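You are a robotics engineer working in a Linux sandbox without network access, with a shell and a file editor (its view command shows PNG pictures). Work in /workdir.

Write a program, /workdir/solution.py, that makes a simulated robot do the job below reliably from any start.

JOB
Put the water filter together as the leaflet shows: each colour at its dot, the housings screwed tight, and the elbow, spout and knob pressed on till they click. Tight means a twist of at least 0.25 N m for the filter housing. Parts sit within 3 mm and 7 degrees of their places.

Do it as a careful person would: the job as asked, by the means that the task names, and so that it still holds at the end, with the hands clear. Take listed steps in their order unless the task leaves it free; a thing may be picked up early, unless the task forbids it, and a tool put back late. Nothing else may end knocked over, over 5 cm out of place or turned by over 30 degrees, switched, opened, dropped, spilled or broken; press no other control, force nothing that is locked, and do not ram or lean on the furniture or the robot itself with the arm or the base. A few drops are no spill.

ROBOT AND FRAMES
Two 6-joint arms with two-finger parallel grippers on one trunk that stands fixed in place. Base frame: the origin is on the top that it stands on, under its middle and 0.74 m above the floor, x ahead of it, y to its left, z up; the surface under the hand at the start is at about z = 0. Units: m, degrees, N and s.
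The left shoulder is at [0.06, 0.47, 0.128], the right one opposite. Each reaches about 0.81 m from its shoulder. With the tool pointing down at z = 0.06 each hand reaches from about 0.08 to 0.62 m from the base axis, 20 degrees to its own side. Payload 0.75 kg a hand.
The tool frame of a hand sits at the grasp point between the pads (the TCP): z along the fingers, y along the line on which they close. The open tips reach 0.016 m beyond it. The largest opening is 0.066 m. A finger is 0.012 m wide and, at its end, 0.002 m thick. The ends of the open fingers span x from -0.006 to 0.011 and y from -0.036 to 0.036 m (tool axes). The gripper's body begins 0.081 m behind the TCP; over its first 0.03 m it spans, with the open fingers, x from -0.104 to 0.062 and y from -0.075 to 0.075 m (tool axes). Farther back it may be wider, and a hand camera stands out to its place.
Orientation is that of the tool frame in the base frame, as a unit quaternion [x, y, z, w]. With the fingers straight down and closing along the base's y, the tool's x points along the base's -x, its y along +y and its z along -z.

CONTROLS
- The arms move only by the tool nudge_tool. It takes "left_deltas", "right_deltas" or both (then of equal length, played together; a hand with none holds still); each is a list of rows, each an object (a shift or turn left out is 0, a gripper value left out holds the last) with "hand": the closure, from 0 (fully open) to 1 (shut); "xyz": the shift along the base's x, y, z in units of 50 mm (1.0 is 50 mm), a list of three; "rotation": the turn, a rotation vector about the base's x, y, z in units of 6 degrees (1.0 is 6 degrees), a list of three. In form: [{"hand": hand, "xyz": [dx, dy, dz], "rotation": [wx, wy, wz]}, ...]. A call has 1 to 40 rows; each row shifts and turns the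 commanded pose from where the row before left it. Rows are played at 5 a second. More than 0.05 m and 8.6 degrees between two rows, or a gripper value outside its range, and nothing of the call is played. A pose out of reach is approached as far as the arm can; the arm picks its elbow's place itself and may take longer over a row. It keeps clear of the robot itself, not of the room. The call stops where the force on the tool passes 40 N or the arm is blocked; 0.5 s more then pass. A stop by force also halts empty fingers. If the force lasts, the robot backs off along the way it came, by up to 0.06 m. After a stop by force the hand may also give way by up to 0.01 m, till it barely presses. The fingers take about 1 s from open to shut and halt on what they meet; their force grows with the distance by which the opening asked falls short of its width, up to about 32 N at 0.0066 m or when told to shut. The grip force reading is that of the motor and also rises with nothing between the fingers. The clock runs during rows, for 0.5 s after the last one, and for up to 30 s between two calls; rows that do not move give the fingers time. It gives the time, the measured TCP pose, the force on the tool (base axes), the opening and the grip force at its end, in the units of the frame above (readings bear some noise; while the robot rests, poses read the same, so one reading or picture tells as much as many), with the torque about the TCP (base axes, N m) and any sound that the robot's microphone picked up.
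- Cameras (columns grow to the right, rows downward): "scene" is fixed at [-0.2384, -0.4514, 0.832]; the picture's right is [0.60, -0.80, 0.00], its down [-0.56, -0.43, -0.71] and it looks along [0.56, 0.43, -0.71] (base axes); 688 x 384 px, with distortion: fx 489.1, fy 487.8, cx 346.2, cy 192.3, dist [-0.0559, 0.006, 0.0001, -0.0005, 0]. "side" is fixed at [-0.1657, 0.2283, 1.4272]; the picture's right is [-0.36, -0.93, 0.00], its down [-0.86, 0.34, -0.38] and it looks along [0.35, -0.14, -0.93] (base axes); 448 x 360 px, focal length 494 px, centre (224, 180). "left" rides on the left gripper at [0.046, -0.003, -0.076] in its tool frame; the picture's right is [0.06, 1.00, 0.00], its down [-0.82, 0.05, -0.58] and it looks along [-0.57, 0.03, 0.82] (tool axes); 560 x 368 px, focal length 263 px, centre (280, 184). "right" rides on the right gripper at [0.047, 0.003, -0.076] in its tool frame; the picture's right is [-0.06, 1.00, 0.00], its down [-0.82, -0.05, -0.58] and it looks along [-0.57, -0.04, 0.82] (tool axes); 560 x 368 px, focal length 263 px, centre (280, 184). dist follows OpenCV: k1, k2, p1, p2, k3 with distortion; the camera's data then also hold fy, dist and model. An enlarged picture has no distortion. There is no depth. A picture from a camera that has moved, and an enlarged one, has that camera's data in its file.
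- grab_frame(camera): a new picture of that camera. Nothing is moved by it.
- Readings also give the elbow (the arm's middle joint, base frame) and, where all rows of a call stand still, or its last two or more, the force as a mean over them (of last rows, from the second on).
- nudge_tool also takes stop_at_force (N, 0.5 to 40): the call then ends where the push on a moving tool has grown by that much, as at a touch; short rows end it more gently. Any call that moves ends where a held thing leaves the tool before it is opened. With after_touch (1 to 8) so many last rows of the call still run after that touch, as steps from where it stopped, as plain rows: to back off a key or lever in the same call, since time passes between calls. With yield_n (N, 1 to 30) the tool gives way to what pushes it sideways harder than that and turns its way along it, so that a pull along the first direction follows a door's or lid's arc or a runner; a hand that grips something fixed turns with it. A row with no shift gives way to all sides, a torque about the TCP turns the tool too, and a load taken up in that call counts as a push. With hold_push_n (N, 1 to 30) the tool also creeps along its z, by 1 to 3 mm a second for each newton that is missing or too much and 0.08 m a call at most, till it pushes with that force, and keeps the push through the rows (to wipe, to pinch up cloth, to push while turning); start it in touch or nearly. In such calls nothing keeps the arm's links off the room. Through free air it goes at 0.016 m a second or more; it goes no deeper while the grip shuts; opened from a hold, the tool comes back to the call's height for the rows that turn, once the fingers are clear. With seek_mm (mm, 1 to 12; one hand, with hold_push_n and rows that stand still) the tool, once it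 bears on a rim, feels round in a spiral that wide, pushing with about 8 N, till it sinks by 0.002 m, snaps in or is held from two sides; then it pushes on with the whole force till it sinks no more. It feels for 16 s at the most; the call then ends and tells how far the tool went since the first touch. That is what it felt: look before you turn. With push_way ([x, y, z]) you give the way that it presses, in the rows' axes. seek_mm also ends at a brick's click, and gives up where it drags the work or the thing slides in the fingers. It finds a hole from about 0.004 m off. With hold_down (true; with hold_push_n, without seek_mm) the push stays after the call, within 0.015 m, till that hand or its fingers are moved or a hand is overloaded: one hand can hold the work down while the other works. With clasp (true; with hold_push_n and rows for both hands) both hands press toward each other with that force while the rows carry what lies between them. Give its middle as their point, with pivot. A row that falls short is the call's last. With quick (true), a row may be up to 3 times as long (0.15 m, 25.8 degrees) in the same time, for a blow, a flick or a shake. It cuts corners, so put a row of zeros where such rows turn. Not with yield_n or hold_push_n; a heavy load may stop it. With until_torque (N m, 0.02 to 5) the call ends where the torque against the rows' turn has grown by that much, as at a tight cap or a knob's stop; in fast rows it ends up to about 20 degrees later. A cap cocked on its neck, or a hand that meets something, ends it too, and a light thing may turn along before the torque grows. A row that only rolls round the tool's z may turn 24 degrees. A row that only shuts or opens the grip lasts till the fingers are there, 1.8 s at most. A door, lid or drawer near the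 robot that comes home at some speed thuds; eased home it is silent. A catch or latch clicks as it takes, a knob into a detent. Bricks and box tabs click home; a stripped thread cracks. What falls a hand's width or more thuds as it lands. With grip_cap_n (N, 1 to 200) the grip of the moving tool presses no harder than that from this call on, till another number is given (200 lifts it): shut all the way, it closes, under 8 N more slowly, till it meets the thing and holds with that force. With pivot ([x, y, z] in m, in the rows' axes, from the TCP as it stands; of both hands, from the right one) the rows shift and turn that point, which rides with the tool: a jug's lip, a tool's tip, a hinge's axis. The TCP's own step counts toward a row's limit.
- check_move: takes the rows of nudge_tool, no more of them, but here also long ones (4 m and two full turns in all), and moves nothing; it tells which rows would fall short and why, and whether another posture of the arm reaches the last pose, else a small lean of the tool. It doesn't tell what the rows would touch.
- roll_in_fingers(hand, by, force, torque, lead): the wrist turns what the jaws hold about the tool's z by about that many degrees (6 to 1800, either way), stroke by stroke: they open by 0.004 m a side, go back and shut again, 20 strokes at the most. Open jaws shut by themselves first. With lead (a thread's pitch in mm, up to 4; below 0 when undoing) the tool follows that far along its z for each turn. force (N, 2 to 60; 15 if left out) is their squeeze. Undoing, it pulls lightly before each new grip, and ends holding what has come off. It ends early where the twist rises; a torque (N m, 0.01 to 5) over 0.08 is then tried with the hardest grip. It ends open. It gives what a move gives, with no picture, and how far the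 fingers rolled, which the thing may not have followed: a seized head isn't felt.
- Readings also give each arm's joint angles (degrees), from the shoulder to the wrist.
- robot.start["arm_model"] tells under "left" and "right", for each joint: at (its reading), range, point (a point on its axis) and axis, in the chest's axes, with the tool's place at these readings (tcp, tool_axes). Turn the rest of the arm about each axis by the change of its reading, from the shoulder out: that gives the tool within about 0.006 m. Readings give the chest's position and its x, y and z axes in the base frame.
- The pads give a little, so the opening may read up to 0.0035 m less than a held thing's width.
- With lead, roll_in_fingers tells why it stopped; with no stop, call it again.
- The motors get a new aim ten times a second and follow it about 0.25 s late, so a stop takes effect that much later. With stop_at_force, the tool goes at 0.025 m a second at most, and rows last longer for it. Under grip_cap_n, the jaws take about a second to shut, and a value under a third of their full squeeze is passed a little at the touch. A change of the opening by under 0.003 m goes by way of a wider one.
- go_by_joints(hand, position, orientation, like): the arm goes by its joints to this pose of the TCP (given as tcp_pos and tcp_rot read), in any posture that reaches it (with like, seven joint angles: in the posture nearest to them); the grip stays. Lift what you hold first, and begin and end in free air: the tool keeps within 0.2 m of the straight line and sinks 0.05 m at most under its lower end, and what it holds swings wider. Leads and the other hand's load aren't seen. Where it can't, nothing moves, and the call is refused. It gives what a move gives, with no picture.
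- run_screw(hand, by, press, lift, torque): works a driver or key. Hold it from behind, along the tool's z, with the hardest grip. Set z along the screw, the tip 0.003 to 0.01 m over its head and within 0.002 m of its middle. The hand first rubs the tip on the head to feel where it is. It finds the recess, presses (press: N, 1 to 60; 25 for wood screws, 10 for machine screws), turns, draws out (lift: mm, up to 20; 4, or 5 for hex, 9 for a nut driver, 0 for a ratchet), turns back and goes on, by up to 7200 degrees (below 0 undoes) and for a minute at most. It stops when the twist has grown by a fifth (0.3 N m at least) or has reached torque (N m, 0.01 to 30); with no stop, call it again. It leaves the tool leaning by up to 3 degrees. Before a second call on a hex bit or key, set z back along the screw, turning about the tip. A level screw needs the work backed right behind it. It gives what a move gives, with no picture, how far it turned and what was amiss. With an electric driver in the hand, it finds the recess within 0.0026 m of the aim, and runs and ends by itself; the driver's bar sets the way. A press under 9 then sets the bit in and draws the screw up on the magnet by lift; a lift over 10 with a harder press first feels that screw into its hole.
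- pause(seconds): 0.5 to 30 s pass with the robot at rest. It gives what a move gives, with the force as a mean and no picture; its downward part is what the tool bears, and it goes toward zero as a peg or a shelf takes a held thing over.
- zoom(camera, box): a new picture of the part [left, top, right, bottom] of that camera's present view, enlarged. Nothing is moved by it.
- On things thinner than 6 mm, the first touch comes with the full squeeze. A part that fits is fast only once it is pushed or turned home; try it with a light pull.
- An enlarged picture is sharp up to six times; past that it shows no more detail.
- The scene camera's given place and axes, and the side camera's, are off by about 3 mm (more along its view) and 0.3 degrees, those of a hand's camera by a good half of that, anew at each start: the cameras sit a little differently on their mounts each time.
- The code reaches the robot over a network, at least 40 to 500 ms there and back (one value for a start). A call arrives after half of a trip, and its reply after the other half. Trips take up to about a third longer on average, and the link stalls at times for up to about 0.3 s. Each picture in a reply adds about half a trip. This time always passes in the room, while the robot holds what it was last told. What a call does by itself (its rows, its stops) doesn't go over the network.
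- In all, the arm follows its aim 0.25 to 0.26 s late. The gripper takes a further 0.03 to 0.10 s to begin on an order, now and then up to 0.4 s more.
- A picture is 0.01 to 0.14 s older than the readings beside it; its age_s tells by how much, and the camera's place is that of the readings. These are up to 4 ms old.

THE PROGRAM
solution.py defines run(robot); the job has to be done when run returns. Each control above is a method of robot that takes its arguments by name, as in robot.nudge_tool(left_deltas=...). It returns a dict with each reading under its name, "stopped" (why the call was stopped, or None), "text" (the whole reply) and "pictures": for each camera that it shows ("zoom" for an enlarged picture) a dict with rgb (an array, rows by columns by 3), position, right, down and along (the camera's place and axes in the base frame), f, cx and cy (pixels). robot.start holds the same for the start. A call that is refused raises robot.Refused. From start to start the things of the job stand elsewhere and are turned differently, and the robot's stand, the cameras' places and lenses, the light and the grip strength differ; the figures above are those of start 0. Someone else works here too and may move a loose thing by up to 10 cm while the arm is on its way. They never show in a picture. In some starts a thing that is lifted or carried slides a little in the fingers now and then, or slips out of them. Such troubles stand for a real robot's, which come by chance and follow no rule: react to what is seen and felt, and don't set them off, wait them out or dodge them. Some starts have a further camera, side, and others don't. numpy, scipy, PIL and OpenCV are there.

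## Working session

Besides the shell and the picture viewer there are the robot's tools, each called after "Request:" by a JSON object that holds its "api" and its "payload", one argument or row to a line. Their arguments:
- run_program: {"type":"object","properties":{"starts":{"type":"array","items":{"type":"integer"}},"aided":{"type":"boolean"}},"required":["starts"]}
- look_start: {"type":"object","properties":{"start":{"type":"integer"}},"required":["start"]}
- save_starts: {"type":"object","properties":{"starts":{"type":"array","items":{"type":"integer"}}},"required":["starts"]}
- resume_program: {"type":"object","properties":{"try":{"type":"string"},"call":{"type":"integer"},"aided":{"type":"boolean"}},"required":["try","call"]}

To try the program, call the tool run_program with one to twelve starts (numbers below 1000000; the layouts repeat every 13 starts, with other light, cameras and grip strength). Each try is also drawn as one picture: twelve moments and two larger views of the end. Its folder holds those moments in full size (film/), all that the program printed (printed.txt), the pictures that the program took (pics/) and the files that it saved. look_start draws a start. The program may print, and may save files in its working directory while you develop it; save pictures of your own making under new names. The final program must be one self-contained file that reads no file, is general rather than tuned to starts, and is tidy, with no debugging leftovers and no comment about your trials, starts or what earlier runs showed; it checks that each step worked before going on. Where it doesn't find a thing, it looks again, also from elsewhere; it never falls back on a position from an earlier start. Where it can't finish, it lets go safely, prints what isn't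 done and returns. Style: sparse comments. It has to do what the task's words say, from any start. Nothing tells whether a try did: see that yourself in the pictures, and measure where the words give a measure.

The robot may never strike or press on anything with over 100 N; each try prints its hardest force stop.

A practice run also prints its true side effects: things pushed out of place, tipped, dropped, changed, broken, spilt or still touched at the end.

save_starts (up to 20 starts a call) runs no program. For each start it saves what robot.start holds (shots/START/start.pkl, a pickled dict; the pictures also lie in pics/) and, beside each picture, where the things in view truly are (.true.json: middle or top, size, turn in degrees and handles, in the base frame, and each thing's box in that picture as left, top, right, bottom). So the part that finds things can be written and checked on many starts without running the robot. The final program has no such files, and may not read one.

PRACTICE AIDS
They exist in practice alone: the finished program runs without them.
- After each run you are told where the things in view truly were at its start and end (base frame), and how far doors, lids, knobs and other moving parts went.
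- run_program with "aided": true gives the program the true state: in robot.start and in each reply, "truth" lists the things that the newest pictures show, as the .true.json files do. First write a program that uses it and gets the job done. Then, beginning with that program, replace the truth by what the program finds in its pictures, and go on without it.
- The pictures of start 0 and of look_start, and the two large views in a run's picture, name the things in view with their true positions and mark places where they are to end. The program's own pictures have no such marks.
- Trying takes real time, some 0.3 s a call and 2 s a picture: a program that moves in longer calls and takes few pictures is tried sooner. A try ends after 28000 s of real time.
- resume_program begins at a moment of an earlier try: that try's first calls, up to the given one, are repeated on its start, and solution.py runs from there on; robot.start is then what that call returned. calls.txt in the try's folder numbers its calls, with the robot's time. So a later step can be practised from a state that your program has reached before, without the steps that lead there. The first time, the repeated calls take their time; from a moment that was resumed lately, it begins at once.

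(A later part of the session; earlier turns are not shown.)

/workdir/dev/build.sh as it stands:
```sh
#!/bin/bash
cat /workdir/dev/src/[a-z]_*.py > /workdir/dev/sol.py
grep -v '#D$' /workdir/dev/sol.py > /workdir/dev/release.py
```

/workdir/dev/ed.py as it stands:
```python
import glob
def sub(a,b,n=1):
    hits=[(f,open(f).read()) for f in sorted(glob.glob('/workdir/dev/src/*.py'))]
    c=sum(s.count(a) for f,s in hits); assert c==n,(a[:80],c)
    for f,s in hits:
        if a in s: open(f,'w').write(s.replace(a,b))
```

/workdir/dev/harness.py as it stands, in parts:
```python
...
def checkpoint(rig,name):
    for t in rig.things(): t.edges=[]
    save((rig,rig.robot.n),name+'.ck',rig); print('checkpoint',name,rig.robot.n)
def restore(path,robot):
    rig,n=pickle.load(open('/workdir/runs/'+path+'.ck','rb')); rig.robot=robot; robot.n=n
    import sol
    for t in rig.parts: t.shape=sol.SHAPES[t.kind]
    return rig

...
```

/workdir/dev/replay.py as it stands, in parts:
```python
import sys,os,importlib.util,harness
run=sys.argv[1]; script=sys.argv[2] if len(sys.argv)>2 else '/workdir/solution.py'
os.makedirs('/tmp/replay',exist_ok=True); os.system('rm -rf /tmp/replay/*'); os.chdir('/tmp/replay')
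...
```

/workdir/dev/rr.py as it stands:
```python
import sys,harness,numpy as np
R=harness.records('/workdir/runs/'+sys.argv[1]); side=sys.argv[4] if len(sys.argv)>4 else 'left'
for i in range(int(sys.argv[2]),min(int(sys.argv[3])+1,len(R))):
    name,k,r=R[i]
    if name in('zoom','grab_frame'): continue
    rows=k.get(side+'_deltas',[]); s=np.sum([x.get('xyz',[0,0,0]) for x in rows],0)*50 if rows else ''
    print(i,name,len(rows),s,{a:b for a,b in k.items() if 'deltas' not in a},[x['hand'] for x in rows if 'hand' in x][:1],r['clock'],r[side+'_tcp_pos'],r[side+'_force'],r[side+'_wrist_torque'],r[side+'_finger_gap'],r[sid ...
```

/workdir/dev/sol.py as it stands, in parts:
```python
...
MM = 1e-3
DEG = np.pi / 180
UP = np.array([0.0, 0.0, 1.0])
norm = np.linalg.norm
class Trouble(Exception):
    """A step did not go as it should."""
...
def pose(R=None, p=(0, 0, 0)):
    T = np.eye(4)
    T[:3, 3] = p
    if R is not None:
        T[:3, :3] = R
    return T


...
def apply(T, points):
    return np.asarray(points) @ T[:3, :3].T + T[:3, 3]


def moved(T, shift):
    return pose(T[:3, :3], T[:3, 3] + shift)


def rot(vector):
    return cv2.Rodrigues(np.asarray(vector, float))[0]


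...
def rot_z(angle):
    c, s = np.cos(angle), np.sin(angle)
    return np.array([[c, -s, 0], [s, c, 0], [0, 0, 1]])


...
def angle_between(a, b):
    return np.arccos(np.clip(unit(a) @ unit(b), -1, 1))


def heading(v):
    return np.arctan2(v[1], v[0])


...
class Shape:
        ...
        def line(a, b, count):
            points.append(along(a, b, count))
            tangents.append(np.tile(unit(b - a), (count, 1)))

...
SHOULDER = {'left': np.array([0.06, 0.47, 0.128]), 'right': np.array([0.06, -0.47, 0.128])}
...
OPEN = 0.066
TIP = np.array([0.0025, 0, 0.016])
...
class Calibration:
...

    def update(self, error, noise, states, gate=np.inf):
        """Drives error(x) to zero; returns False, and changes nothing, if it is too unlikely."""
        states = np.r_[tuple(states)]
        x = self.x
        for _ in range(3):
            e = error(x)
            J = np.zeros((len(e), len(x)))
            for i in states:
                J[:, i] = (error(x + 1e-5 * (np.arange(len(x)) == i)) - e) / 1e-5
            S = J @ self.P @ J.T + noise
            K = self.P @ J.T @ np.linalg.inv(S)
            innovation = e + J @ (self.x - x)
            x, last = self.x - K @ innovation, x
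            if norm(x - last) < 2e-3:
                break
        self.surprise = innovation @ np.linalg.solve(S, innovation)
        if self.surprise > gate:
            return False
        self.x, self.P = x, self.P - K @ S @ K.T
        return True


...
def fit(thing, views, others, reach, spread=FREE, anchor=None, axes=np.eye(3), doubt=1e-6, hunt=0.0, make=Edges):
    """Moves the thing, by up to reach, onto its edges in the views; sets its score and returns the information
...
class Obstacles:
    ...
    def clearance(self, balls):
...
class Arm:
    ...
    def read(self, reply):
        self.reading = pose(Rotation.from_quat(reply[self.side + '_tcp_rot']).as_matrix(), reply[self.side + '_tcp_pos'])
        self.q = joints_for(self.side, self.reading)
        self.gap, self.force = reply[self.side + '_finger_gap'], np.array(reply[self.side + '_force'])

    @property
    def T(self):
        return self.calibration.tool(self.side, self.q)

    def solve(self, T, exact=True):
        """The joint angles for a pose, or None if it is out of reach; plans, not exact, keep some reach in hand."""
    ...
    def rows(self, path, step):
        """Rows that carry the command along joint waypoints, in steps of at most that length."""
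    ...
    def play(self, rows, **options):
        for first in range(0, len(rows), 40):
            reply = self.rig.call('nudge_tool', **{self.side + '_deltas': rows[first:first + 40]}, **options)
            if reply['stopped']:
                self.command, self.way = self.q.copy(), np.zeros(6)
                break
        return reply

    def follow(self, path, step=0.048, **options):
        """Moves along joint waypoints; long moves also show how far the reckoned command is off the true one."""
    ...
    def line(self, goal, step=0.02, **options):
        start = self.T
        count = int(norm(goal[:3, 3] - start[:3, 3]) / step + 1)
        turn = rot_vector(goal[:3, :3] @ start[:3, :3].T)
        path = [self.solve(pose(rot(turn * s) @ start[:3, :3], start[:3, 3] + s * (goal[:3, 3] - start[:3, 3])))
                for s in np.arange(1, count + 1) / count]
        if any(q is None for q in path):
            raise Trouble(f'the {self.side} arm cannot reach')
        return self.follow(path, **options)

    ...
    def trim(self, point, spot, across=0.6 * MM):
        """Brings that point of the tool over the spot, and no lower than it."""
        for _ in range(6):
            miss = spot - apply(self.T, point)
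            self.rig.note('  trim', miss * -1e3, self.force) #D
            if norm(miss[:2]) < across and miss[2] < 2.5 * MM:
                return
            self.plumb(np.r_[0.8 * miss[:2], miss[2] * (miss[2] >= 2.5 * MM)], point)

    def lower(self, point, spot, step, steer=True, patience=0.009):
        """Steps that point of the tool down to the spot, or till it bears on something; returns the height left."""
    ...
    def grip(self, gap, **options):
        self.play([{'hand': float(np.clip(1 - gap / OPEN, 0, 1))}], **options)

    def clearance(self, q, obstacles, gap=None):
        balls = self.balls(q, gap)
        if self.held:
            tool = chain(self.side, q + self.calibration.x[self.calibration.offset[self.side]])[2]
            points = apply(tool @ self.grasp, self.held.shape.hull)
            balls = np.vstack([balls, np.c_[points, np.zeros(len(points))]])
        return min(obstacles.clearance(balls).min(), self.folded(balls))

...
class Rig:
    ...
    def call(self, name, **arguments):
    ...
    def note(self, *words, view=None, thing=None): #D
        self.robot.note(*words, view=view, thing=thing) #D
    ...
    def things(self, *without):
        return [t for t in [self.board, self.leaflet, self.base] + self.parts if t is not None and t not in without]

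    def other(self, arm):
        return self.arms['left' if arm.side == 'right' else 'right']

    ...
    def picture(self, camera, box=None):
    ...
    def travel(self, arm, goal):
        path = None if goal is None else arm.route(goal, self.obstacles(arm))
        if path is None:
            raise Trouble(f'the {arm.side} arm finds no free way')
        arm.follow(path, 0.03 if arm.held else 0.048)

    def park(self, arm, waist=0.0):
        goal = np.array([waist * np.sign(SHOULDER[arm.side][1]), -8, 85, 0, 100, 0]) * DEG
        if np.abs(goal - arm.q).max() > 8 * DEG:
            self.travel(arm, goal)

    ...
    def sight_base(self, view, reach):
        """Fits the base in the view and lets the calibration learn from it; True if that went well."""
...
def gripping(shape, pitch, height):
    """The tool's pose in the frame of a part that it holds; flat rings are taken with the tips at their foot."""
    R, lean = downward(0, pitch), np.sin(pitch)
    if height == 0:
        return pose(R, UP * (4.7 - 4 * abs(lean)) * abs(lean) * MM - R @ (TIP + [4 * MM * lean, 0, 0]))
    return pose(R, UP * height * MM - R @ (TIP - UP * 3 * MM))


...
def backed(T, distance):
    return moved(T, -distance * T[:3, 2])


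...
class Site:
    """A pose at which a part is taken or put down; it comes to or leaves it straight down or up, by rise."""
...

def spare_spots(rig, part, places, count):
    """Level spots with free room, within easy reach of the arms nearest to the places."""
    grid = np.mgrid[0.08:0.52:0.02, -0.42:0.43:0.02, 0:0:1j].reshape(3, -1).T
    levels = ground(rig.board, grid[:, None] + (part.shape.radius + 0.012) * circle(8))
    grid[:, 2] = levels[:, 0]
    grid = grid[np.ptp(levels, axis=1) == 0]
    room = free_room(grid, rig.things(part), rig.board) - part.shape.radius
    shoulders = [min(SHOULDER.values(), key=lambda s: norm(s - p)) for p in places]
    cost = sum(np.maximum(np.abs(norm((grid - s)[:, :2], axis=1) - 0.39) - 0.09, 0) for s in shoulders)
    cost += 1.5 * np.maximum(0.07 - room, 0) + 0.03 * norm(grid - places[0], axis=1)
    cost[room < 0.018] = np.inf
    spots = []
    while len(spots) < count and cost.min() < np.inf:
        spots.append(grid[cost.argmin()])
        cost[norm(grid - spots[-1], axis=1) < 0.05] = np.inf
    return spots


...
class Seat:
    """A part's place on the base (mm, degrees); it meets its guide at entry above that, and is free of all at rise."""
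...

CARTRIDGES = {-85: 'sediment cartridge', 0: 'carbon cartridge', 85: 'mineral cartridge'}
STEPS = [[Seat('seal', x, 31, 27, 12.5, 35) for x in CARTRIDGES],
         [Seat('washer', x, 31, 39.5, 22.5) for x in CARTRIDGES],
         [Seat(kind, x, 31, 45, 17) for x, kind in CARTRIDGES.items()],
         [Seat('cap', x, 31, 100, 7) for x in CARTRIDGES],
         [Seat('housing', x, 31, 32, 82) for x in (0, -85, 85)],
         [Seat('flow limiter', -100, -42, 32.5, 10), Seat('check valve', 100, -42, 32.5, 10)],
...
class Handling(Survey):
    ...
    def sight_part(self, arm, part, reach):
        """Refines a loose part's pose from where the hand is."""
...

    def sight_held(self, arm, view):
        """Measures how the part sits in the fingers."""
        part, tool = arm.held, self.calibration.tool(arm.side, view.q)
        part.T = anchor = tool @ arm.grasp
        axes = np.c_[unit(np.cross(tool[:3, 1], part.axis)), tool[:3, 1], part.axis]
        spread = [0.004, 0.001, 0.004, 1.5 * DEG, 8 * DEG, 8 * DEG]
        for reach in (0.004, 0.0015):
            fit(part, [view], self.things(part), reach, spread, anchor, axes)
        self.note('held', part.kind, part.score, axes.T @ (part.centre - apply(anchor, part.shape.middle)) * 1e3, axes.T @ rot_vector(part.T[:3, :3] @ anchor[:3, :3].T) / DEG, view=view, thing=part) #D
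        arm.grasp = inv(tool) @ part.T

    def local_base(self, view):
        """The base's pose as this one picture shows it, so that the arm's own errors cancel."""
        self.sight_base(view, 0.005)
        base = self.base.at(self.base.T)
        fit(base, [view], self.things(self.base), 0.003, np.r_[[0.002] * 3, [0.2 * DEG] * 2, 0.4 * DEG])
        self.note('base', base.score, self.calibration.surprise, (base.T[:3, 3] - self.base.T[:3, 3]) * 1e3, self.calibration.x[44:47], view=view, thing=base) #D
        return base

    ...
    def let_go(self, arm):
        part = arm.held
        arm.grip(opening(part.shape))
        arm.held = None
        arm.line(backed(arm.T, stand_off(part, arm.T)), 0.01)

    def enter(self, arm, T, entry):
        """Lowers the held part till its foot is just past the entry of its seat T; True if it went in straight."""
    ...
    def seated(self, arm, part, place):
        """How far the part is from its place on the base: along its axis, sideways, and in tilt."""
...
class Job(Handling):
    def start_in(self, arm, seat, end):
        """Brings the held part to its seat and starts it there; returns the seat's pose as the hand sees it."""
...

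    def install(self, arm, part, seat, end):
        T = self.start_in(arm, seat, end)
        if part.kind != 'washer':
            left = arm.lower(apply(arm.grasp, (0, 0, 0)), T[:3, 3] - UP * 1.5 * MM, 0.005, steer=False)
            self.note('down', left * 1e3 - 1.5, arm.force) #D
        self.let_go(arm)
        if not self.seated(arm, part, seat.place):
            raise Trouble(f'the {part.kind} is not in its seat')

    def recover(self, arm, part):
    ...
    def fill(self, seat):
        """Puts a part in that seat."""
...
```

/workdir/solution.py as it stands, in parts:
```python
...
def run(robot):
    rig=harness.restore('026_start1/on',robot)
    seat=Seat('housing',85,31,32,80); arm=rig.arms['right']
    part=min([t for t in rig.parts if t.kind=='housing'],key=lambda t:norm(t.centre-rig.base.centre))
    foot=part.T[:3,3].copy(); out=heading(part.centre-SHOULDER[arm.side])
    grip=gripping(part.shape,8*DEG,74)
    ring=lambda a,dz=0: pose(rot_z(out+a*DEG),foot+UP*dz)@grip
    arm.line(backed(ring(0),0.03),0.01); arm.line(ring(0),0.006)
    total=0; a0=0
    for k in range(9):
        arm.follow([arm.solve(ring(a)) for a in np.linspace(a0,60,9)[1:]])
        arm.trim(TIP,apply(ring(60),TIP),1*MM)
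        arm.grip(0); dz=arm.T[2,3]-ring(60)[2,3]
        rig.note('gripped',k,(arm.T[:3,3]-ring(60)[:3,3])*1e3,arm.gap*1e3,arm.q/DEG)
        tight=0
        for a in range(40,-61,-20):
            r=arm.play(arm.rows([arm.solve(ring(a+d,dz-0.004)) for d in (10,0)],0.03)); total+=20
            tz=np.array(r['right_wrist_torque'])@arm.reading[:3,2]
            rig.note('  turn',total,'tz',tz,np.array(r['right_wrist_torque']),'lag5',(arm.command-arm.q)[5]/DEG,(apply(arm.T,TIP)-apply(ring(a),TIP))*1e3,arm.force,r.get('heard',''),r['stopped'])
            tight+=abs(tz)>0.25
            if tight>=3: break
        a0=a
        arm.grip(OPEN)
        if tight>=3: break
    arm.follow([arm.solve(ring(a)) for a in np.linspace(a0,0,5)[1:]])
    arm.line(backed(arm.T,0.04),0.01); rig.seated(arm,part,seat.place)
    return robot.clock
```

Request:
{"api": "resume_program", "payload": {
  "try": "026_start1",
  "call": 590
}}

```text
start 1: the program ran to its end; ended at 717 s after 108 calls; force stops 0; side effects: none; picture: runs/027_start1/film.png
truly, at the start (base frame, m): filter base middle [0.405, 0.015, 0.043], turned -90.0 degrees; housing seal middle [0.157, 0.114, 0.003], turned 165.0 degrees; cartridge washer middle [0.493, 0.211, 0.015], turned 81.0 degrees; sediment cartridge middle [0.502, 0.307, 0.043], turned -86.0 degrees; cartridge cap middle [0.122, -0.162, 0.006], turned 111.0 degrees; housing seal middle [0.261, 0.208, 0.015], turned -63.0 degrees; cartridge washer middle [0.416, 0.292, 0.015], turned -12.0 degrees; carbon cartridge middle [0.43, 0.396, 0.043], turned -85.0 degrees; cartridge cap middle [0.346, -0.473, 0.006], turned 174.0 degrees; housing seal middle [0.274, 0.11, 0.015], turned -153.0 degrees; cartridge washer middle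 [0.102, 0.226, 0.003], turned 176.0 degrees; mineral cartridge middle [0.17, 0.209, 0.031], turned -23.0 degrees; cartridge cap middle [0.529, -0.349, 0.013], turned 129.0 degrees; flow limiter middle [0.202, -0.027, 0.009], turned -26.0 degrees; check valve middle [0.235, -0.239, 0.021], turned -54.0 degrees; filter housing middle [0.45, -0.175, 0.057], turned -90.0 degrees
truly, at the end (base frame, m): filter base middle [0.406, 0.016, 0.043], turned -90.0 degrees; housing seal middle [0.436, -0.068, 0.041], turned 47.0 degrees; cartridge washer middle [0.436, 0.016, 0.054], turned 76.0 degrees; sediment cartridge middle [0.436, 0.101, 0.088], turned -108.0 degrees; cartridge cap middle [0.436, 0.101, 0.118], turned 178.0 degrees; housing seal middle [0.436, 0.102, 0.041], turned -61.0 degrees; carbon cartridge middle [0.436, 0.016, 0.088], turned -120.0 degrees; cartridge cap middle [0.437, -0.069, 0.118], turned -131.0 degrees; housing seal middle [0.437, 0.017, 0.041], turned -152.0 degrees; mineral cartridge middle [0.437, -0.069, 0.088], turned -69.0 degrees; cartridge cap middle [0.436, 0.016, 0.118], turned -175.0 degrees; flow limiter middle [0.202, -0.027, 0.009], turned -26.0 degrees; check valve middle [0.236, -0.239, 0.021], turned -54.0 degrees; filter housing middle [0.437, -0.069, 0.088], turned -69.0 degrees; filter housing middle [0.389, -0.323, 0.057], turned -89.0 degrees; filter housing middle [0.451, -0.425, 0.045], turned -95.0 degrees
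716.3 cpu 1
```

```bash
cd /workdir/dev; cut -c1-170 ../runs/027_start1/out.txt | grep -v '^  \|sight\|trim' | head -70
```

```text
595@569 gripped 0 [-0.8,2.3,2.6] 53.30 [46.,40.6,45.7,3.2,90.,-59.8]
596@571   turn 20 tz -0.05 [0.1,0.3,0.1] lag5 0.49 [-0.6,2.5,2.] [4.6,6.6,3.7]  None
597@572   turn 40 tz -0.03 [0.1,0.3,0.1] lag5 0.46 [0.4,2.6,2.1] [3.9,5.7,4.3]  None
598@574   turn 60 tz -0.03 [0.25,0.11,0.08] lag5 0.41 [1.1,2.,1.8] [4.9,6.4,2.7]  None
599@575   turn 80 tz -0.11 [0.,0.1,0.1] lag5 0.41 [1.6,0.7,1.7] [0.1,1.6,5.9]  None
600@576   turn 100 tz -0.02 [0.25,0.15,0.07] lag5 0.31 [1.8,0.2,1.3] [-2.2,-1.4,5.1]  None
601@578   turn 120 tz -0.06 [0.3,0.06,0.12] lag5 0.54 [1.9,-0.6,1.1] [-7.6,-7.2,3.8]  None
606@586 gripped 1 [-0.4,-0.6,2.2] 52.50 [45.7,39.3,48.3,3.4,88.1,-59.9]
607@587   turn 140 tz -0.05 [0.1,0.5,0.1] lag5 0.54 [-0.8,-0.5,1.6] [3.3,3.6,4.1]  None
608@588   turn 160 tz -0.05 [0.1,0.7,0.1] lag5 0.33 [-0.7,-0.3,1.5] [1.4,0.,7.]  None
609@590   turn 180 tz -0.05 [-0.1,0.3,0.1] lag5 0.57 [-0.4,-0.3,1.2] [-4.4,-3.7,8.3]  None
610@591   turn 200 tz 0.01 [0.4,0.15,0.07] lag5 0.37 [0.,0.2,1.1] [-12.,-15.3,9.8]  None
611@593   turn 220 tz -0.25 [-0.5,0.1,0.1] lag5 0.60 [4.4,0.2,1.6] [-10.9,-12.5,8.7]  None
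612@594   turn 240 tz -0.22 [-0.5,0.1,0.1] lag5 0.86 [3.,0.4,0.8] [-11.2,-14.7,5.2]  None
619@604 gripped 2 [0.1,-0.5,0.4] 53.10 [45.8,39.4,48.4,3.1,87.9,-60.1]
620@605   turn 260 tz -0.02 [0.,0.5,0.1] lag5 0.65 [-0.3,-0.3,-0.1] [3.8,3.3,3.9]  None
621@606   turn 280 tz -0.03 [0.1,0.5,0.1] lag5 0.46 [-0.2,-0.3,-0.2] [-1.1,-0.3,6.3]  None
622@608   turn 300 tz -0.12 [0.,0.2,0.1] lag5 0.57 [-0.5,0.,-0.3] [-4.,-3.5,1.9]  None
623@609   turn 320 tz -0.08 [0.1,0.1,0.1] lag5 0.81 [-0.2,0.1,-0.5] [-12.4,-12.9,10.2]  None
624@610   turn 340 tz -0.08 [0.,0.1,0.1] lag5 0.65 [0.267,0.432,-1.392] [-11.9,-11.8,10.]  None
625@612   turn 360 tz -0.19 [-0.4,0.1,0.1] lag5 0.70 [2.6,0.4,-1.5] [-11.9,-13.7,5.4]  None
630@620 gripped 3 [0.27,-0.431,1.34] 52.70 [45.7,38.9,49.1,3.4,87.2,-59.7]
631@621   turn 380 tz -0.03 [-0.1,0.8,0.1] lag5 0.60 [-0.2,-0.4,1.] [4.5,4.2,4.4]  None
632@623   turn 400 tz -0.10 [-0.2,0.3,0.1] lag5 0.87 [-0.,-0.2,0.8] [1.5,0.6,4.4]  None
633@624   turn 420 tz -0.07 [-0.1,0.4,0.1] lag5 0.60 [-0.3,0.1,0.6] [0.2,-0.6,6.9]  None
634@626   turn 440 tz -0.13 [-0.2,0.1,0.1] lag5 0.73 [-0.1,0.3,0.4] [-8.9,-8.3,9.2]  None
635@627   turn 460 tz -0.12 [-0.,0.1,0.1] lag5 0.70 [-0.1,0.6,0.5] [-10.6,-12.,8.5]  None
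636@628   turn 480 tz -0.20 [-0.6,0.,0.1] lag5 0.72 [0.443,0.896,0.179] [-10.5,-11.2,5.7]  None
642@637 gripped 4 [0.568,0.336,1.13] 53.00 [45.7,39.4,48.2,3.3,87.8,-59.7]
643@638   turn 500 tz -0.04 [-0.1,0.5,0.1] lag5 0.47 [0.402,0.638,0.8] [2.,2.2,5.1]  None
644@640   turn 520 tz -0.06 [-0.1,0.2,0.1] lag5 0.61 [0.441,0.398,0.597] [0.8,0.8,6.2]  None
645@641   turn 540 tz -0.11 [0.,0.1,0.1] lag5 0.48 [0.271,0.417,0.561] [-1.2,-2.2,2.5]  None
646@643   turn 560 tz -0.09 [-0.,0.,0.1] lag5 0.78 [0.289,0.498,0.146] [-7.8,-7.6,11.]  None
647@644   turn 580 tz -0.11 [-0.2,0.1,0.1] lag5 0.64 [1.182,0.73,-0.294] [-8.3,-8.9,9.4]  None
648@645   turn 600 tz -0.06 [0.27,-0.08,0.13] lag5 0.72 [2.4,0.3,-0.3] [-9.4,-13.6,4.1]  None
655@655 gripped 5 [0.476,0.054,0.67] 53.40 [45.7,39.3,48.5,3.5,87.7,-60.1]
656@656   turn 620 tz -0.08 [-0.1,0.1,0.1] lag5 0.92 [0.427,0.326,0.211] [3.,4.1,3.7]  None
657@658   turn 640 tz -0.07 [0.,-0.,0.1] lag5 0.81 [0.547,0.632,0.233] [0.7,-0.3,3.2]  None
658@659   turn 660 tz -0.06 [-0.,0.2,0.1] lag5 0.44 [0.686,0.764,0.03] [1.,0.9,3.9]  None
659@661   turn 680 tz -0.09 [0.1,0.1,0.1] lag5 0.47 [0.587,0.708,-0.413] [-6.6,-7.5,8.7]  None
660@662   turn 700 tz -0.06 [0.2,0.1,0.1] lag5 0.30 [0.484,0.671,-0.832] [-4.9,-6.9,10.6]  None
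661@663   turn 720 tz -0.04 [0.32,0.04,0.1] lag5 0.52 [0.304,0.745,-1.055] [-4.5,-5.8,2.6]  None
666@671 gripped 6 [0.735,0.281,0.884] 53.20 [45.5,39.,49.1,3.9,87.,-59.9]
667@673   turn 740 tz 0.00 [0.,0.5,0.1] lag5 0.67 [0.494,0.735,0.529] [5.5,5.,2.]  None
668@674   turn 760 tz -0.07 [0.1,-0.,0.1] lag5 1.01 [0.506,0.571,0.263] [3.7,5.,-0.2]  None
669@676   turn 780 tz -0.11 [-0.,0.2,0.1] lag5 0.52 [0.417,0.585,0.102] [4.5,3.6,5.3]  None
670@677   turn 800 tz -0.07 [0.1,0.1,0.1] lag5 0.28 [0.451,0.542,-0.331] [-2.4,-2.,5.1]  None
671@678   turn 820 tz -0.10 [0.1,0.1,0.1] lag5 0.36 [0.442,0.668,-0.455] [-6.6,-6.2,2.7]  None
672@680   turn 840 tz -0.10 [0.24,0.05,0.15] lag5 0.66 [0.905,0.847,-0.659] [-11.1,-12.4,3.6]  None
677@688 gripped 7 [0.788,-0.122,0.64] 52.80 [45.9,40.1,47.1,2.7,88.9,-59.7]
678@689   turn 860 tz 0.01 [0.,0.7,0.1] lag5 0.50 [0.389,-0.026,0.302] [4.4,4.6,4.5]  None
679@690   turn 880 tz -0.01 [0.1,0.6,0.1] lag5 0.28 [0.1,-0.1,0.1] [4.1,4.4,7.8]  None
680@692   turn 900 tz -0.08 [-0.2,0.3,0.1] lag5 0.70 [-0.1,-0.1,-0.2] [2.9,2.2,7.5]  None
681@693   turn 920 tz -0.07 [-0.1,0.2,0.1] lag5 0.49 [-0.1,0.1,-0.2] [-6.2,-6.6,10.8]  None
682@695   turn 940 tz -0.05 [0.31,0.03,0.12] lag5 0.47 [-0.2,0.5,-0.6] [-7.9,-8.1,12.8]  None
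683@696   turn 960 tz -0.12 [0.,0.1,0.1] lag5 0.51 [0.561,0.655,-0.699] [-10.3,-11.6,4.8]  None
687@703 gripped 8 [0.906,-0.139,0.82] 53.10 [45.7,38.6,49.7,3.3,86.4,-59.8]
688@705   turn 980 tz -0.11 [-0.1,0.,0.1] lag5 1.11 [0.651,0.073,0.31] [4.6,3.7,3.3]  None
689@706   turn 1000 tz -0.04 [0.1,0.1,0.1] lag5 0.73 [0.32,0.251,0.177] [0.7,2.9,1.5]  None
690@707   turn 1020 tz -0.09 [-0.,0.2,0.1] lag5 0.47 [0.1,0.4,0.2] [4.,4.8,5.9]  None
691@709   turn 1040 tz -0.06 [0.1,0.,0.1] lag5 0.51 [-0.1,0.6,-0.2] [-5.9,-5.9,8.2]  None
692@710   turn 1060 tz -0.15 [-0.,0.1,0.1] lag5 0.45 [0.1,0.8,-0.6] [-8.1,-8.9,9.6]  None
693@712   turn 1080 tz -0.20 [-0.2,0.2,0.1] lag5 0.56 [2.8,0.4,-0.6] [-9.2,-9.9,6.]  None
698@716[1] base 0.64 18.21 [1.168,1.06,0.177] [0.407,0.016,-1.577]
698@716[2] seated housing 0.53 [-0.2,0.1,-1.] [-0.4,0.1,0.9]
```

```bash
cd /workdir; python - <<'E'
s=open('solution.py').read()
s=s.replace("""    seat=Seat""","""    for a in rig.arms.values(): a.read(robot.start); a.command=a.q.copy()
    def truth():
        r=rig.call('grab_frame',camera='right')
        print('TRUTH',[(t['name'],t['centre'],t['yaw']) for t in r['truth'] if t['name'] in('filter base','filter housing') and abs(t['centre'][1])<.1],[k for k in r if not k.startswith(('left','right','chest'))])
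    seat=Seat""")
s=s.replace("foot=part.T[:3,3].copy()","foot=part.T[:3,3]+[.0012,.0012,-.005]")
s=s.replace("        arm.grip(OPEN)\n","        arm.grip(OPEN); truth()\n").replace("range(9)","range(6)").replace("abs(tz)>0.25","abs(tz)>0.3")
open('solution.py','w').write(s)
E
```

```text
(no output)
```

Request:
{"api": "resume_program", "payload": {
  "try": "027_start1",
  "call": 698,
  "aided": true
}}

```text
start 1: the program ran to its end; ended at 735 s after 16 calls; force stops 0; side effects: none; picture: runs/028_start1/film.png
truly, at the start (base frame, m): filter base middle [0.405, 0.015, 0.043], turned -90.0 degrees; housing seal middle [0.157, 0.114, 0.003], turned 165.0 degrees; cartridge washer middle [0.493, 0.211, 0.015], turned 81.0 degrees; sediment cartridge middle [0.502, 0.307, 0.043], turned -86.0 degrees; cartridge cap middle [0.122, -0.162, 0.006], turned 111.0 degrees; housing seal middle [0.261, 0.208, 0.015], turned -63.0 degrees; cartridge washer middle [0.416, 0.292, 0.015], turned -12.0 degrees; carbon cartridge middle [0.43, 0.396, 0.043], turned -85.0 degrees; cartridge cap middle [0.346, -0.473, 0.006], turned 174.0 degrees; housing seal middle [0.274, 0.11, 0.015], turned -153.0 degrees; cartridge washer middle [0.102, 0.226, 0.003], turned 176.0 degrees; mineral cartridge middle [0.17, 0.209, 0.031], turned -23.0 degrees; cartridge cap middle [0.529, -0.349, 0.013], turned 129.0 degrees; flow limiter middle [0.202, -0.027, 0.009], turned -26.0 degrees; check valve middle [0.235, -0.239, 0.021], turned -54.0 degrees; filter housing middle [0.45, -0.175, 0.057], turned -90.0 degrees
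truly, at the end (base frame, m): filter base middle [0.406, 0.016, 0.043], turned -90.0 degrees; housing seal middle [0.436, -0.068, 0.04], turned 47.0 degrees; cartridge washer middle [0.436, 0.016, 0.054], turned 76.0 degrees; sediment cartridge middle [0.436, 0.101, 0.088], turned -108.0 degrees; cartridge cap middle [0.436, 0.101, 0.118], turned 178.0 degrees; housing seal middle [0.436, 0.102, 0.041], turned -61.0 degrees; carbon cartridge middle [0.436, 0.016, 0.088], turned -120.0 degrees; housing seal middle [0.437, 0.017, 0.041], turned -152.0 degrees; mineral cartridge middle [0.437, -0.069, 0.088], turned -69.0 degrees; cartridge cap middle [0.436, 0.016, 0.118], turned -175.0 degrees; flow limiter middle [0.202, -0.027, 0.009], turned -26.0 degrees; check valve middle [0.236, -0.239, 0.021], turned -54.0 degrees; filter housing middle [0.437, -0.069, 0.087], turned -105.0 degrees; filter housing middle [0.389, -0.323, 0.057], turned -89.0 degrees; filter housing middle [0.451, -0.425, 0.045], turned -95.0 degrees; inlet elbow middle [0.272, -0.127, 0.031], turned -11.0 degrees
734.4 cpu 0
```

```bash
cd /workdir/dev; cut -c1-270 ../runs/028_start1/out.txt | grep -v '^  \|sight\|trim' | head -70; python rr.py 028_start1 4 12 right | cut -c1-220
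```

```text
596@725 gripped 0 [-0.3,-0.2,-0.5] 53.00 [46.,40.3,47.9,2.7,87.9,-60.1]
597@726   turn 20 tz -0.06 [-0.1,0.6,0.1] lag5 0.82 [-0.3,-0.1,-1.] [6.2,6.3,2.3]  None
598@728   turn 40 tz -0.53 [-0.1,0.6,0.6] lag5 1.64 [0.1,1.2,-1.1] [4.9,4.5,3.]  None
599@729   turn 60 tz -0.47 [0.1,0.1,0.5] lag5 1.27 [-0.4,-0.2,-1.9] [-0.4,0.3,-0.1]  None
600@730   turn 80 tz -0.49 [0.1,0.1,0.5] lag5 1.38 [1.,0.3,-3.5] [-3.2,-4.4,3.7]  None
TRUTH [('filter base', [0.406, 0.016, 0.043], -90.0), ('filter housing', [0.437, -0.069, 0.087], -105.0)] ['stopped', 'text', 'taken', 'truth', 'pictures']
606@734[1] base 0.66 19.26 [1.208,1.098,0.226] [0.407,0.016,-1.577]
606@734[2] seated housing 0.48 [-0.3,-1.1,-1.1] [-1.1,0.2,-0.]
4 nudge_tool 1 [ -2.473   3.922 -16.187] {} [] 722.4 [0.4415, -0.0658, 0.131] [2.0, 1.2, 0.0] [-0.04, 0.04, 0.09] 0.0663 0.0 None {'truth': [{'name': 'filter base', 'centre': [0.406, 0.016, 0.043], 'size': [0.27, 0.14, 0
5 nudge_tool 1 [-4.125 -0.301 -0.124] {} [] 723.4 [0.4388, -0.0653, 0.1298] [1.2, 1.6, 0.6] [-0.03, -0.05, 0.04] 0.0663 0.0 None {'truth': [{'name': 'filter base', 'centre': [0.406, 0.016, 0.043], 'size': [0.27, 0.14, 0.
6 nudge_tool 1 [0 0 0] {} [1.0] 724.9 [0.4378, -0.0657, 0.1289] [-0.2, -1.1, 0.5] [0.06, 0.09, 0.02] 0.053 23.7 None {'truth': [{'name': 'filter base', 'centre': [0.406, 0.016, 0.043], 'size': [0.27, 0.14, 0.062], 'yaw':
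7 nudge_tool 4 [ 1.344  0.155 10.809] {} [] 726.3 [0.4378, -0.0654, 0.1291] [6.2, 6.3, 2.3] [-0.05, 0.59, 0.11] 0.053 22.8 None {'truth': [{'name': 'filter base', 'centre': [0.406, 0.016, 0.043], 'size': [0.27, 0.14, 0.0
8 nudge_tool 4 [ 0.726  0.361 -2.706] {} [] 727.7 [0.4384, -0.0639, 0.1297] [4.9, 4.5, 3.0] [-0.06, 0.55, 0.57] 0.0526 21.0 None {'truth': [{'name': 'filter base', 'centre': [0.406, 0.016, 0.043], 'size': [0.27, 0.14, 0.
9 nudge_tool 4 [ 0.351 -1.055 -2.663] {} [] 729.1 [0.4382, -0.0649, 0.1299] [-0.4, 0.3, -0.1] [0.07, 0.12, 0.49] 0.0534 22.8 None {'truth': [{'name': 'filter base', 'centre': [0.406, 0.016, 0.043], 'size': [0.27, 0.14, 0
10 nudge_tool 4 [  1.948   1.368 -11.859] {} [] 730.5 [0.4399, -0.0644, 0.1289] [-3.2, -4.4, 3.7] [0.09, 0.08, 0.52] 0.0537 22.9 None {'truth': [{'name': 'filter base', 'centre': [0.406, 0.016, 0.043], 'size': [0.27, 0.1
11 nudge_tool 1 [0 0 0] {} [0.0] 731.5 [0.4396, -0.0651, 0.1232] [-2.7, -3.0, 0.2] [0.06, 0.0, 0.05] 0.0659 0.0 None {'truth': [{'name': 'filter base', 'centre': [0.406, 0.016, 0.043], 'size': [0.27, 0.14, 0.062], 'yaw':
```

```bash
cd /workdir/dev
cat > e.py <<'E'
from ed import sub
sub('''        self.gap, self.force = reply[self.side + '_finger_gap'], np.array(reply[self.side + '_force'])
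''','''        self.gap, self.force = reply[self.side + '_finger_gap'], np.array(reply[self.side + '_force'])
        self.twist = reply[self.side + '_wrist_torque'][2]
''')
sub('''    def update(self, error''','''    def loosen_base(self, spread):
        self.P[self.base, self.base] += np.diag([spread, spread, spread / 0.15]) ** 2

    def update(self, error''')
sub('''        self.sight_base(view, 0.005)
        base = self.base.at(self.base.T)
''','''        for spread, reach in ((0.7 * MM, 0.005), (0.01, 0.02)):
            self.calibration.loosen_base(spread)
            if self.sight_base(view, reach):
                break
        else:
            raise Trouble('the base is not where it was')
        base = self.base.at(self.base.T)
''')
sub('''def spare_spots(rig''','''def plan_strokes(rig, part):
    """The arm, the grip and the run of its twists, clockwise, that turn the standing part best."""
    site, best = Site(rig, part, pose(None, part.T[:3, 3])), (0, None)
    for arm, pitch in itertools.product(rig.arms.values(), np.arange(0, 30, 4) * DEG):
        grip, runs = gripping(part.shape, pitch, 76), [[]]
        for twist in heading(part.centre - SHOULDER[arm.side]) + np.arange(90, -91, -15) * DEG:
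            q = arm.solve(site.part.T @ pose(rot_z(twist)) @ grip, exact=False)
            if q is not None and q[2] > 40 * DEG and arm.clearance(q, site.obstacles, OPEN) > 0.008:
                runs[-1].append(twist)
            else:
                runs.append([])
        run = max(runs, key=len)
        best = max(best, ((len(run) - 1) * np.exp(-pitch / (25 * DEG)), (arm, grip, run)), key=lambda option: option[0])
    if best[1] is None:
        raise Trouble(f'there is no room to turn the {part.kind}')
    return best[1]


def spare_spots(rig''')
sub('''    def install(self, arm, part, seat, end):
        T = self.start_in(arm, seat, end)
        if part.kind != 'washer':
            left = arm.lower(apply(arm.grasp, (0, 0, 0)), T[:3, 3] - UP * 1.5 * MM, 0.005, steer=False)
            self.note('down', left * 1e3 - 1.5, arm.force) #D
        self.let_go(arm)
        if not self.seated(arm, part, seat.place):
            raise Trouble(f'the {part.kind} is not in its seat')
''','''    def screw(self, part):
        """Turns the housing stroke by stroke, till it holds against the fingers."""
        arm, grip, twists = plan_strokes(self, part)
        self.note('strokes', arm.side, angle_between(grip[:3, 2], -UP) / DEG, (twists[0] - twists[-1]) / DEG) #D

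        def tool(twist):
            return pose(rot_z(twist), part.T[:3, 3]) @ grip

        self.park(self.other(arm))
        arm.grip(OPEN)
        middle = len(twists) // 2
        self.travel(arm, arm.solve(backed(tool(twists[middle]), 0.035)))
        self.sight_part(arm, part, 0.004)
        arm.line(tool(twists[middle]), 0.008)
        arm.sweep(map(tool, twists[middle::-1]))
        tight = False
        for _ in range(int(np.ceil(1700 * DEG / (twists[0] - twists[-1])))):
            self.sight_upright(arm, part)
            arm.trim(TIP, apply(tool(twists[0]), TIP), 1.3 * MM)
            arm.grip(0)
            press = UP * (arm.T[2, 3] - tool(0)[2, 3] - 4 * MM)
            for end in range(0, len(twists) - 1, 4):
                run = twists[end + 1:end + 5]
                arm.sweep(moved(tool(twist), press) for twist in run)
                self.note('  turn', arm.twist, arm.force, (apply(arm.T, TIP) - apply(tool(run[-1]), TIP)) * 1e3, self.robot.last['right_grip_force'], self.robot.last.get('heard', '')) #D
                tight = arm.twist > TIGHT
                if tight:
                    break
            arm.grip(OPEN)
            if tight:
                break
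            arm.sweep(map(tool, twists[::-1]))
        at = twists.index(run[-1]) if tight else 0
        arm.sweep(map(tool, np.linspace(twists[at], twists[middle], 7)))
        arm.line(backed(arm.T, 0.04), 0.01)
        return arm, tight

    def install(self, arm, part, seat, end):
        T = self.start_in(arm, seat, end)
        if part.kind == 'housing':
            for _ in range(3):
                if self.enter(arm, T, 8.5 * MM):
                    break
        elif part.kind != 'washer':
            left = arm.lower(apply(arm.grasp, (0, 0, 0)), T[:3, 3] - UP * 1.5 * MM, 0.005, steer=False)
            self.note('down', left * 1e3 - 1.5, arm.force) #D
        self.let_go(arm)
        if part.kind == 'housing':
            if not self.seated(arm, part, moved(seat.place, UP * 5.5 * MM)):
                raise Trouble('the housing does not sit on its thread')
            arm, tight = self.screw(part)
            if not tight:
                raise Trouble('the housing does not get tight')
        if not self.seated(arm, part, seat.place):
            raise Trouble(f'the {part.kind} is not in its seat')
''')
sub('''    def sight_held(self''','''    def sight_upright(self, arm, part):
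        """Follows a part that stands upright between the open fingers."""
        view, before = self.picture(arm.side), part.T
        fit(part, [view], self.things(part), 0.004, [0.003, 0.003, 0.001, 0.003, 0.003, 0.01])
        self.note('upright', part.score, (part.T[:3, 3] - before[:3, 3]) * 1e3, view=view, thing=part) #D
        if part.score < 0.7 * part.shape.least:
            raise Trouble(f'the {part.kind} is not where it was')

    def sight_held(self''')
sub('''        path = [self.solve(pose(rot(turn * s) @ start[:3, :3], start[:3, 3] + s * (goal[:3, 3] - start[:3, 3])))
                for s in np.arange(1, count + 1) / count]
        if any''','''        return self.sweep([pose(rot(turn * s) @ start[:3, :3], start[:3, 3] + s * (goal[:3, 3] - start[:3, 3]))
                           for s in np.arange(1, count + 1) / count], **options)

    def sweep(self, poses, **options):
        path = [self.solve(T) for T in poses]
        if any''')
sub("Seat('housing', x, 31, 32, 82)","Seat('housing', x, 31, 31, 81)")
sub("CARTRIDGES = {","TIGHT = 0.38  # N m as read, of which the wrist's own friction makes up about 0.1\nCARTRIDGES = {")
E
python e.py && ./build.sh && python -c "import sol"; cd ..; cat > sol_steps.py <<'E'
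import sys; sys.path.insert(0,'/workdir/dev')
from sol import *
import harness
@harness.logged
def run(robot):
    rig=harness.restore('CK',robot)
    for k,step in list(enumerate(STEPS))[FROM:TO]:
        for s in step: rig.fill(s)
        harness.checkpoint(rig,f'step{k}')
    return robot.clock
E
sed 's#CK#025_start1/step3#;s/FROM/4/;s/TO/5/' sol_steps.py > solution.py
```

```text
(no output)
```

```bash
cd /workdir/dev; cat > e.py <<'E'
from ed import sub
sub('''    def follow(self, path, step=0.048, **options):
        """Moves along joint waypoints; long moves also show how far the reckoned command is off the true one."""''','''    def follow(self, path, step=0.048, free=True):
        """Moves along joint waypoints; long free moves also show how far the reckoned command is off the true one."""''')
sub('''            reply = self.play(self.rows(waypoints, step), **options)
            if reply['stopped'] and not options:''','''            reply = self.play(self.rows(waypoints, step))
            if reply['stopped']:''')
sub("if reply['stopped'] or norm(self.force) > 12:","if not free or norm(self.force) > 12:")
sub("arm.sweep(moved(tool(twist), press) for twist in run)","arm.sweep((moved(tool(twist), press) for twist in run), free=False)")
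sub("J.T @ shift)], 0.008)","J.T @ shift)], 0.008, free=False)")
E
python e.py && ./build.sh && python -c "import sol"
```

```text
(no output)
```

Request:
{"api": "resume_program", "payload": {
  "try": "025_start1",
  "call": 545
}}

```text
start 1: the program ran to its end; ended at 1143 s after 500 calls; force stops 0; side effects: none; picture: runs/029_start1/film.png
truly, at the start (base frame, m): filter base middle [0.405, 0.015, 0.043], turned -90.0 degrees; housing seal middle [0.157, 0.114, 0.003], turned 165.0 degrees; cartridge washer middle [0.493, 0.211, 0.015], turned 81.0 degrees; sediment cartridge middle [0.502, 0.307, 0.043], turned -86.0 degrees; cartridge cap middle [0.122, -0.162, 0.006], turned 111.0 degrees; housing seal middle [0.261, 0.208, 0.015], turned -63.0 degrees; cartridge washer middle [0.416, 0.292, 0.015], turned -12.0 degrees; carbon cartridge middle [0.43, 0.396, 0.043], turned -85.0 degrees; cartridge cap middle [0.346, -0.473, 0.006], turned 174.0 degrees; housing seal middle [0.274, 0.11, 0.015], turned -153.0 degrees; cartridge washer middle [0.102, 0.226, 0.003], turned 176.0 degrees; mineral cartridge middle [0.17, 0.209, 0.031], turned -23.0 degrees; cartridge cap middle [0.529, -0.349, 0.013], turned 129.0 degrees; flow limiter middle [0.202, -0.027, 0.009], turned -26.0 degrees; check valve middle [0.235, -0.239, 0.021], turned -54.0 degrees; filter housing middle [0.45, -0.175, 0.057], turned -90.0 degrees
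truly, at the end (base frame, m): filter base middle [0.406, 0.017, 0.043], turned -90.0 degrees; housing seal middle [0.437, -0.067, 0.041], turned 47.0 degrees; cartridge washer middle [0.436, 0.017, 0.054], turned 77.0 degrees; sediment cartridge middle [0.436, 0.102, 0.088], turned -108.0 degrees; cartridge cap middle [0.437, 0.103, 0.118], turned 175.0 degrees; housing seal middle [0.436, 0.103, 0.04], turned -61.0 degrees; carbon cartridge middle [0.436, 0.018, 0.088], turned -120.0 degrees; cartridge cap middle [0.437, -0.067, 0.118], turned -133.0 degrees; housing seal middle [0.437, 0.018, 0.04], turned -152.0 degrees; mineral cartridge middle [0.437, -0.067, 0.088], turned -68.0 degrees; cartridge cap middle [0.437, 0.018, 0.118], turned -176.0 degrees; flow limiter middle [0.202, -0.027, 0.009], turned -26.0 degrees; check valve middle [0.235, -0.239, 0.021], turned -54.0 degrees; filter housing middle [0.436, 0.018, 0.087], turned -118.0 degrees; filter housing middle [0.436, 0.103, 0.087], turned -32.0 degrees; filter housing middle [0.437, -0.067, 0.09], turned -132.0 degrees
^^^^^^^^^^^^
  File "/workdir/dev/sol.py", line 1371, in search
    views = [self.look(arm, spot, 0.33, turn=turn, below=16) for turn in (-45, 45)]
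             ~~~~~~~~~^^^^^^^^^^^^^^^^^^^^^^^^^^^^^^^^^^^^^^
  File "/workdir/dev/sol.py", line 1024, in look
    self.travel(arm, q)
    ~~~~~~~~~~~^^^^^^^^
  File "/workdir/dev/sol.py", line 1002, in travel
    arm.follow(path, 0.03 if arm.held else 0.048)
    ~~~~~~~~~~^^^^^^^^^^^^^^^^^^^^^^^^^^^^^^^^^^^
  File "/workdir/dev/sol.py", line 818, in follow
    raise Trouble(f'the {self.side} arm falls short')
sol.Trouble: the right arm falls short
 cpu 18
```

```bash
cd /workdir/dev; cut -c1-130 ../runs/029_start1/out.txt | grep -v '^  \|sight\|trim\|  low\|  turn' | head -100; grep '  turn' ../runs/029_start1/out.txt | awk '{printf "%s ",$3}'; grep '  turn' ../runs/029_start1/out.txt | tail -5
```

```text
545@0 PLAN housing [0.,31.] right True 1.46 29.04 29.00
557@533 grip -1.27 [0.4,1.7,-1.3] [0.8,2.2,-0.9] gap 53.20
561@537[3] held housing 0.66 [-0.5,-0.1,0.4] [-0.3,-0.1,-0.1]
561@537[4] base 0.63 4.07 [0.269,0.763,-0.763] [0.407,0.016,-1.577]
566@542 enter -1.24 [-0.8,-1.,76.3] 1.50 [-5.1,-5.,-3.6]
568@542[5] held housing 0.69 [0.1,-0.,-0.] [-0.,-0.1,-0.]
580@554 enter 2.40 [-0.1,-0.6,7.4] 1.05 [-7.8,-10.6,10.3]
591@564 enter 2.23 [0.7,0.2,7.2] 1.12 [-6.,-10.2,5.9]
603@574 enter 2.23 [1.5,0.3,7.2] 0.08 [-1.7,-3.6,7.]
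607@577[6] base 0.69 2.20 [0.271,0.007,0.16] [0.407,0.016,-1.572]
607@577[7] seated housing 0.67 [-0.6,0.4,0.6] [-0.3,0.2,-0.6]
607@577 strokes left 20.00 90.00
615@589[9] upright 0.58 [-0.2,0.7,0.3]
622@599[10] upright 0.60 [0.35,-0.237,-0.348]
630@611[11] upright 0.59 [-0.2,0.,-0.4]
637@621[12] upright 0.61 [0.,0.,-0.7]
643@630[13] upright 0.61 [0.,-0.1,-0.4]
652@642[14] upright 0.61 [-0.2,-0.1,-0.6]
659@653[15] upright 0.61 [0.1,0.2,-0.]
667@664[16] upright 0.62 [0.,-0.2,-0.6]
673@674[17] upright 0.60 [-0.2,-0.1,-0.7]
681@685[18] upright 0.62 [0.401,0.035,-0.777]
687@695[19] upright 0.64 [0.1,-0.1,-0.2]
693@705[20] upright 0.63 [-0.3,0.3,-0.6]
699@714[21] upright 0.61 [0.2,-0.2,-0.5]
710@726[22] base 0.63 5.36 [0.206,0.114,-0.147] [0.407,0.016,-1.575]
710@726[23] seated housing 0.63 [0.247,-0.041,0.138] [-0.6,0.,0.]
710@726 PLAN housing [-85.,31.] right False 1.20 0.23 0.00
721@740 grip -3.42 [-2.4,0.1,-3.5] [-2.4,0.3,-4.] gap 53.00
723@744 TROUBLE the right arm was stopped: stopped in row 12 (right hand): the held thing left the tool; the commanded pose is now
783@782 found housing 0.70 [565.1,-518.5,25.8] 90.52
783@782 PLAN housing [-85.,31.] right False 1.20 0.12 0.00
794@797 grip -1.06 [-0.2,-1.4,-1.1] [-0.3,-1.1,-1.5] gap 53.20
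798@802[28] held housing 0.59 [0.2,0.5,0.6] [1.007,-0.901,0.43]
804@808 PLAN housing [-85.,31.] left True 0.18 8.88 8.00
818@825 grip -3.37 [-0.2,0.6,-3.4] [-0.4,0.5,-3.4] gap 53.30
822@830[31] held housing 0.50 [-0.3,0.,0.1] [-0.2,-0.1,-0.]
822@830[32] base 0.67 1.86 [0.1,0.3,0.8] [0.408,0.016,-1.578]
825@834 enter -0.37 [0.4,-0.6,77.1] 1.19 [-0.2,-0.5,1.1]
827@834[33] held housing 0.47 [-0.1,-0.,0.1] [-0.1,0.,0.]
836@844 enter 0.23 [-0.7,-0.5,5.2] 0.34 [1.4,-0.8,1.3]
840@846[34] base 0.63 3.97 [0.1,0.2,0.8] [0.408,0.015,-1.577]
840@846[35] seated housing 0.45 [0.362,0.055,-0.427] [-0.3,-0.1,-1.3]
840@846 strokes left 0.00 180.00
847@854[37] upright 0.53 [-0.5,-0.,-0.6]
857@871[38] upright 0.54 [-0.9,0.5,-0.8]
866@888[39] upright 0.57 [-0.2,0.,-1.]
874@904[40] upright 0.60 [0.1,0.2,-0.8]
882@920[41] upright 0.54 [-0.8,0.2,-1.1]
891@936[42] upright 0.57 [0.,-0.1,-1.1]
902@954[43] upright 0.55 [-0.9,0.5,-0.8]
910@964[44] base 0.61 9.27 [0.1,0.8,0.8] [0.407,0.017,-1.575]
910@964[45] seated housing 0.49 [-0.5,-0.8,-0.8] [-0.8,0.6,0.]
910@964 PLAN housing [85.,31.] right False 2.02 60.55 30.00
915@972 TROUBLE the housing is not where it was
924@984 found housing 0.66 [564.3,-518.3,27.4] 89.92
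924@984 PLAN housing [85.,31.] right False 2.02 46.00 44.00
936@997 grip 0.01 [0.41,-0.26,0.243] [0.723,-0.024,-0.053] gap 52.60
940@1004[49] held housing 0.46 [-3.,-0.1,-1.8] [0.1,3.3,-0.]
946@1011 PLAN housing [85.,31.] right True 0.39 14.70 15.00
956@1020 grip -0.46 [1.371,-0.398,-0.459] [0.758,0.029,-1.557] gap 53.00
960@1025[52] held housing 0.66 [-0.3,0.1,0.2] [0.357,-0.329,0.057]
960@1025[53] base 0.71 4.64 [-0.2,-0.1,0.9] [0.407,0.018,-1.573]
968@1032 enter -2.62 [-0.3,-0.5,74.9] 1.55 [-1.9,-2.5,-1.8]
970@1032[54] held housing 0.69 [0.,-0.,-0.] [0.1,-0.,0.]
976@1040 enter 0.89 [0.,-0.4,5.9] 0.32 [-1.6,-2.9,0.4]
980@1043[55] base 0.69 2.69 [0.1,-0.3,0.7] [0.407,0.018,-1.574]
980@1043[56] seated housing 0.63 [-0.3,0.4,-0.1] [-0.,0.1,-1.8]
980@1043 strokes right 8.00 150.00
987@1050[58] upright 0.52 [0.481,0.131,-0.064]
997@1066[59] upright 0.55 [0.336,-0.462,-0.43]
1007@1082[60] upright 0.57 [0.213,0.032,-0.064]
1016@1097[61] upright 0.55 [-0.,0.2,-0.8]
1025@1112[62] upright 0.54 [0.236,-0.344,-0.596]
1034@1128[63] upright 0.59 [0.,0.2,-0.8]
1039@1133 TROUBLE the right arm was stopped: stopped in row 6 (right hand): the held thing left the tool; the commanded pose is no
Traceback (most recent call last):
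sol.Trouble: the right arm was stopped: stopped in row 6 (right hand): the held thing left the tool; the commanded pose is now the

During handling of the above exception, another exception occurred:

Traceback (most recent call last):
sol.Trouble: the right arm falls short

0.08 0.11 0.10 0.09 0.09 0.11 0.10 0.11 0.08 0.10 0.06 0.07 0.04 0.10 0.10 0.09 0.08 0.09 0.10 0.09 0.10 0.06 0.04 0.10 0.87 0.06 0.08 0.06 0.08 0.10 0.08 0.06 0.07 0.08 0.08 0.07 0.09 0.08 0.06 0.07 0.09 0.08 0.08 0.59 0.07 0.10 0.09 0.10 0.08 0.09 0.08 0.09 0.13 0.07 0.12 0.09 0.05 0.05 0.10 1021@1105   turn 0.12 [-6.,-6.7,3.9] [-0.4,-0.3,9.] 22.60 
1022@1106   turn 0.09 [-5.5,-6.9,3.] [-0.3,-0.2,8.7] 22.60 
1029@1118   turn 0.05 [3.1,3.4,4.6] [-0.8,-0.1,2.8] 23.40 
1030@1120   turn 0.05 [-4.2,-5.2,3.3] [-0.8,0.2,2.3] 22.90 
1031@1122   turn 0.10 [-4.3,-4.,5.1] [-0.8,0.4,2.1] 22.80 
```

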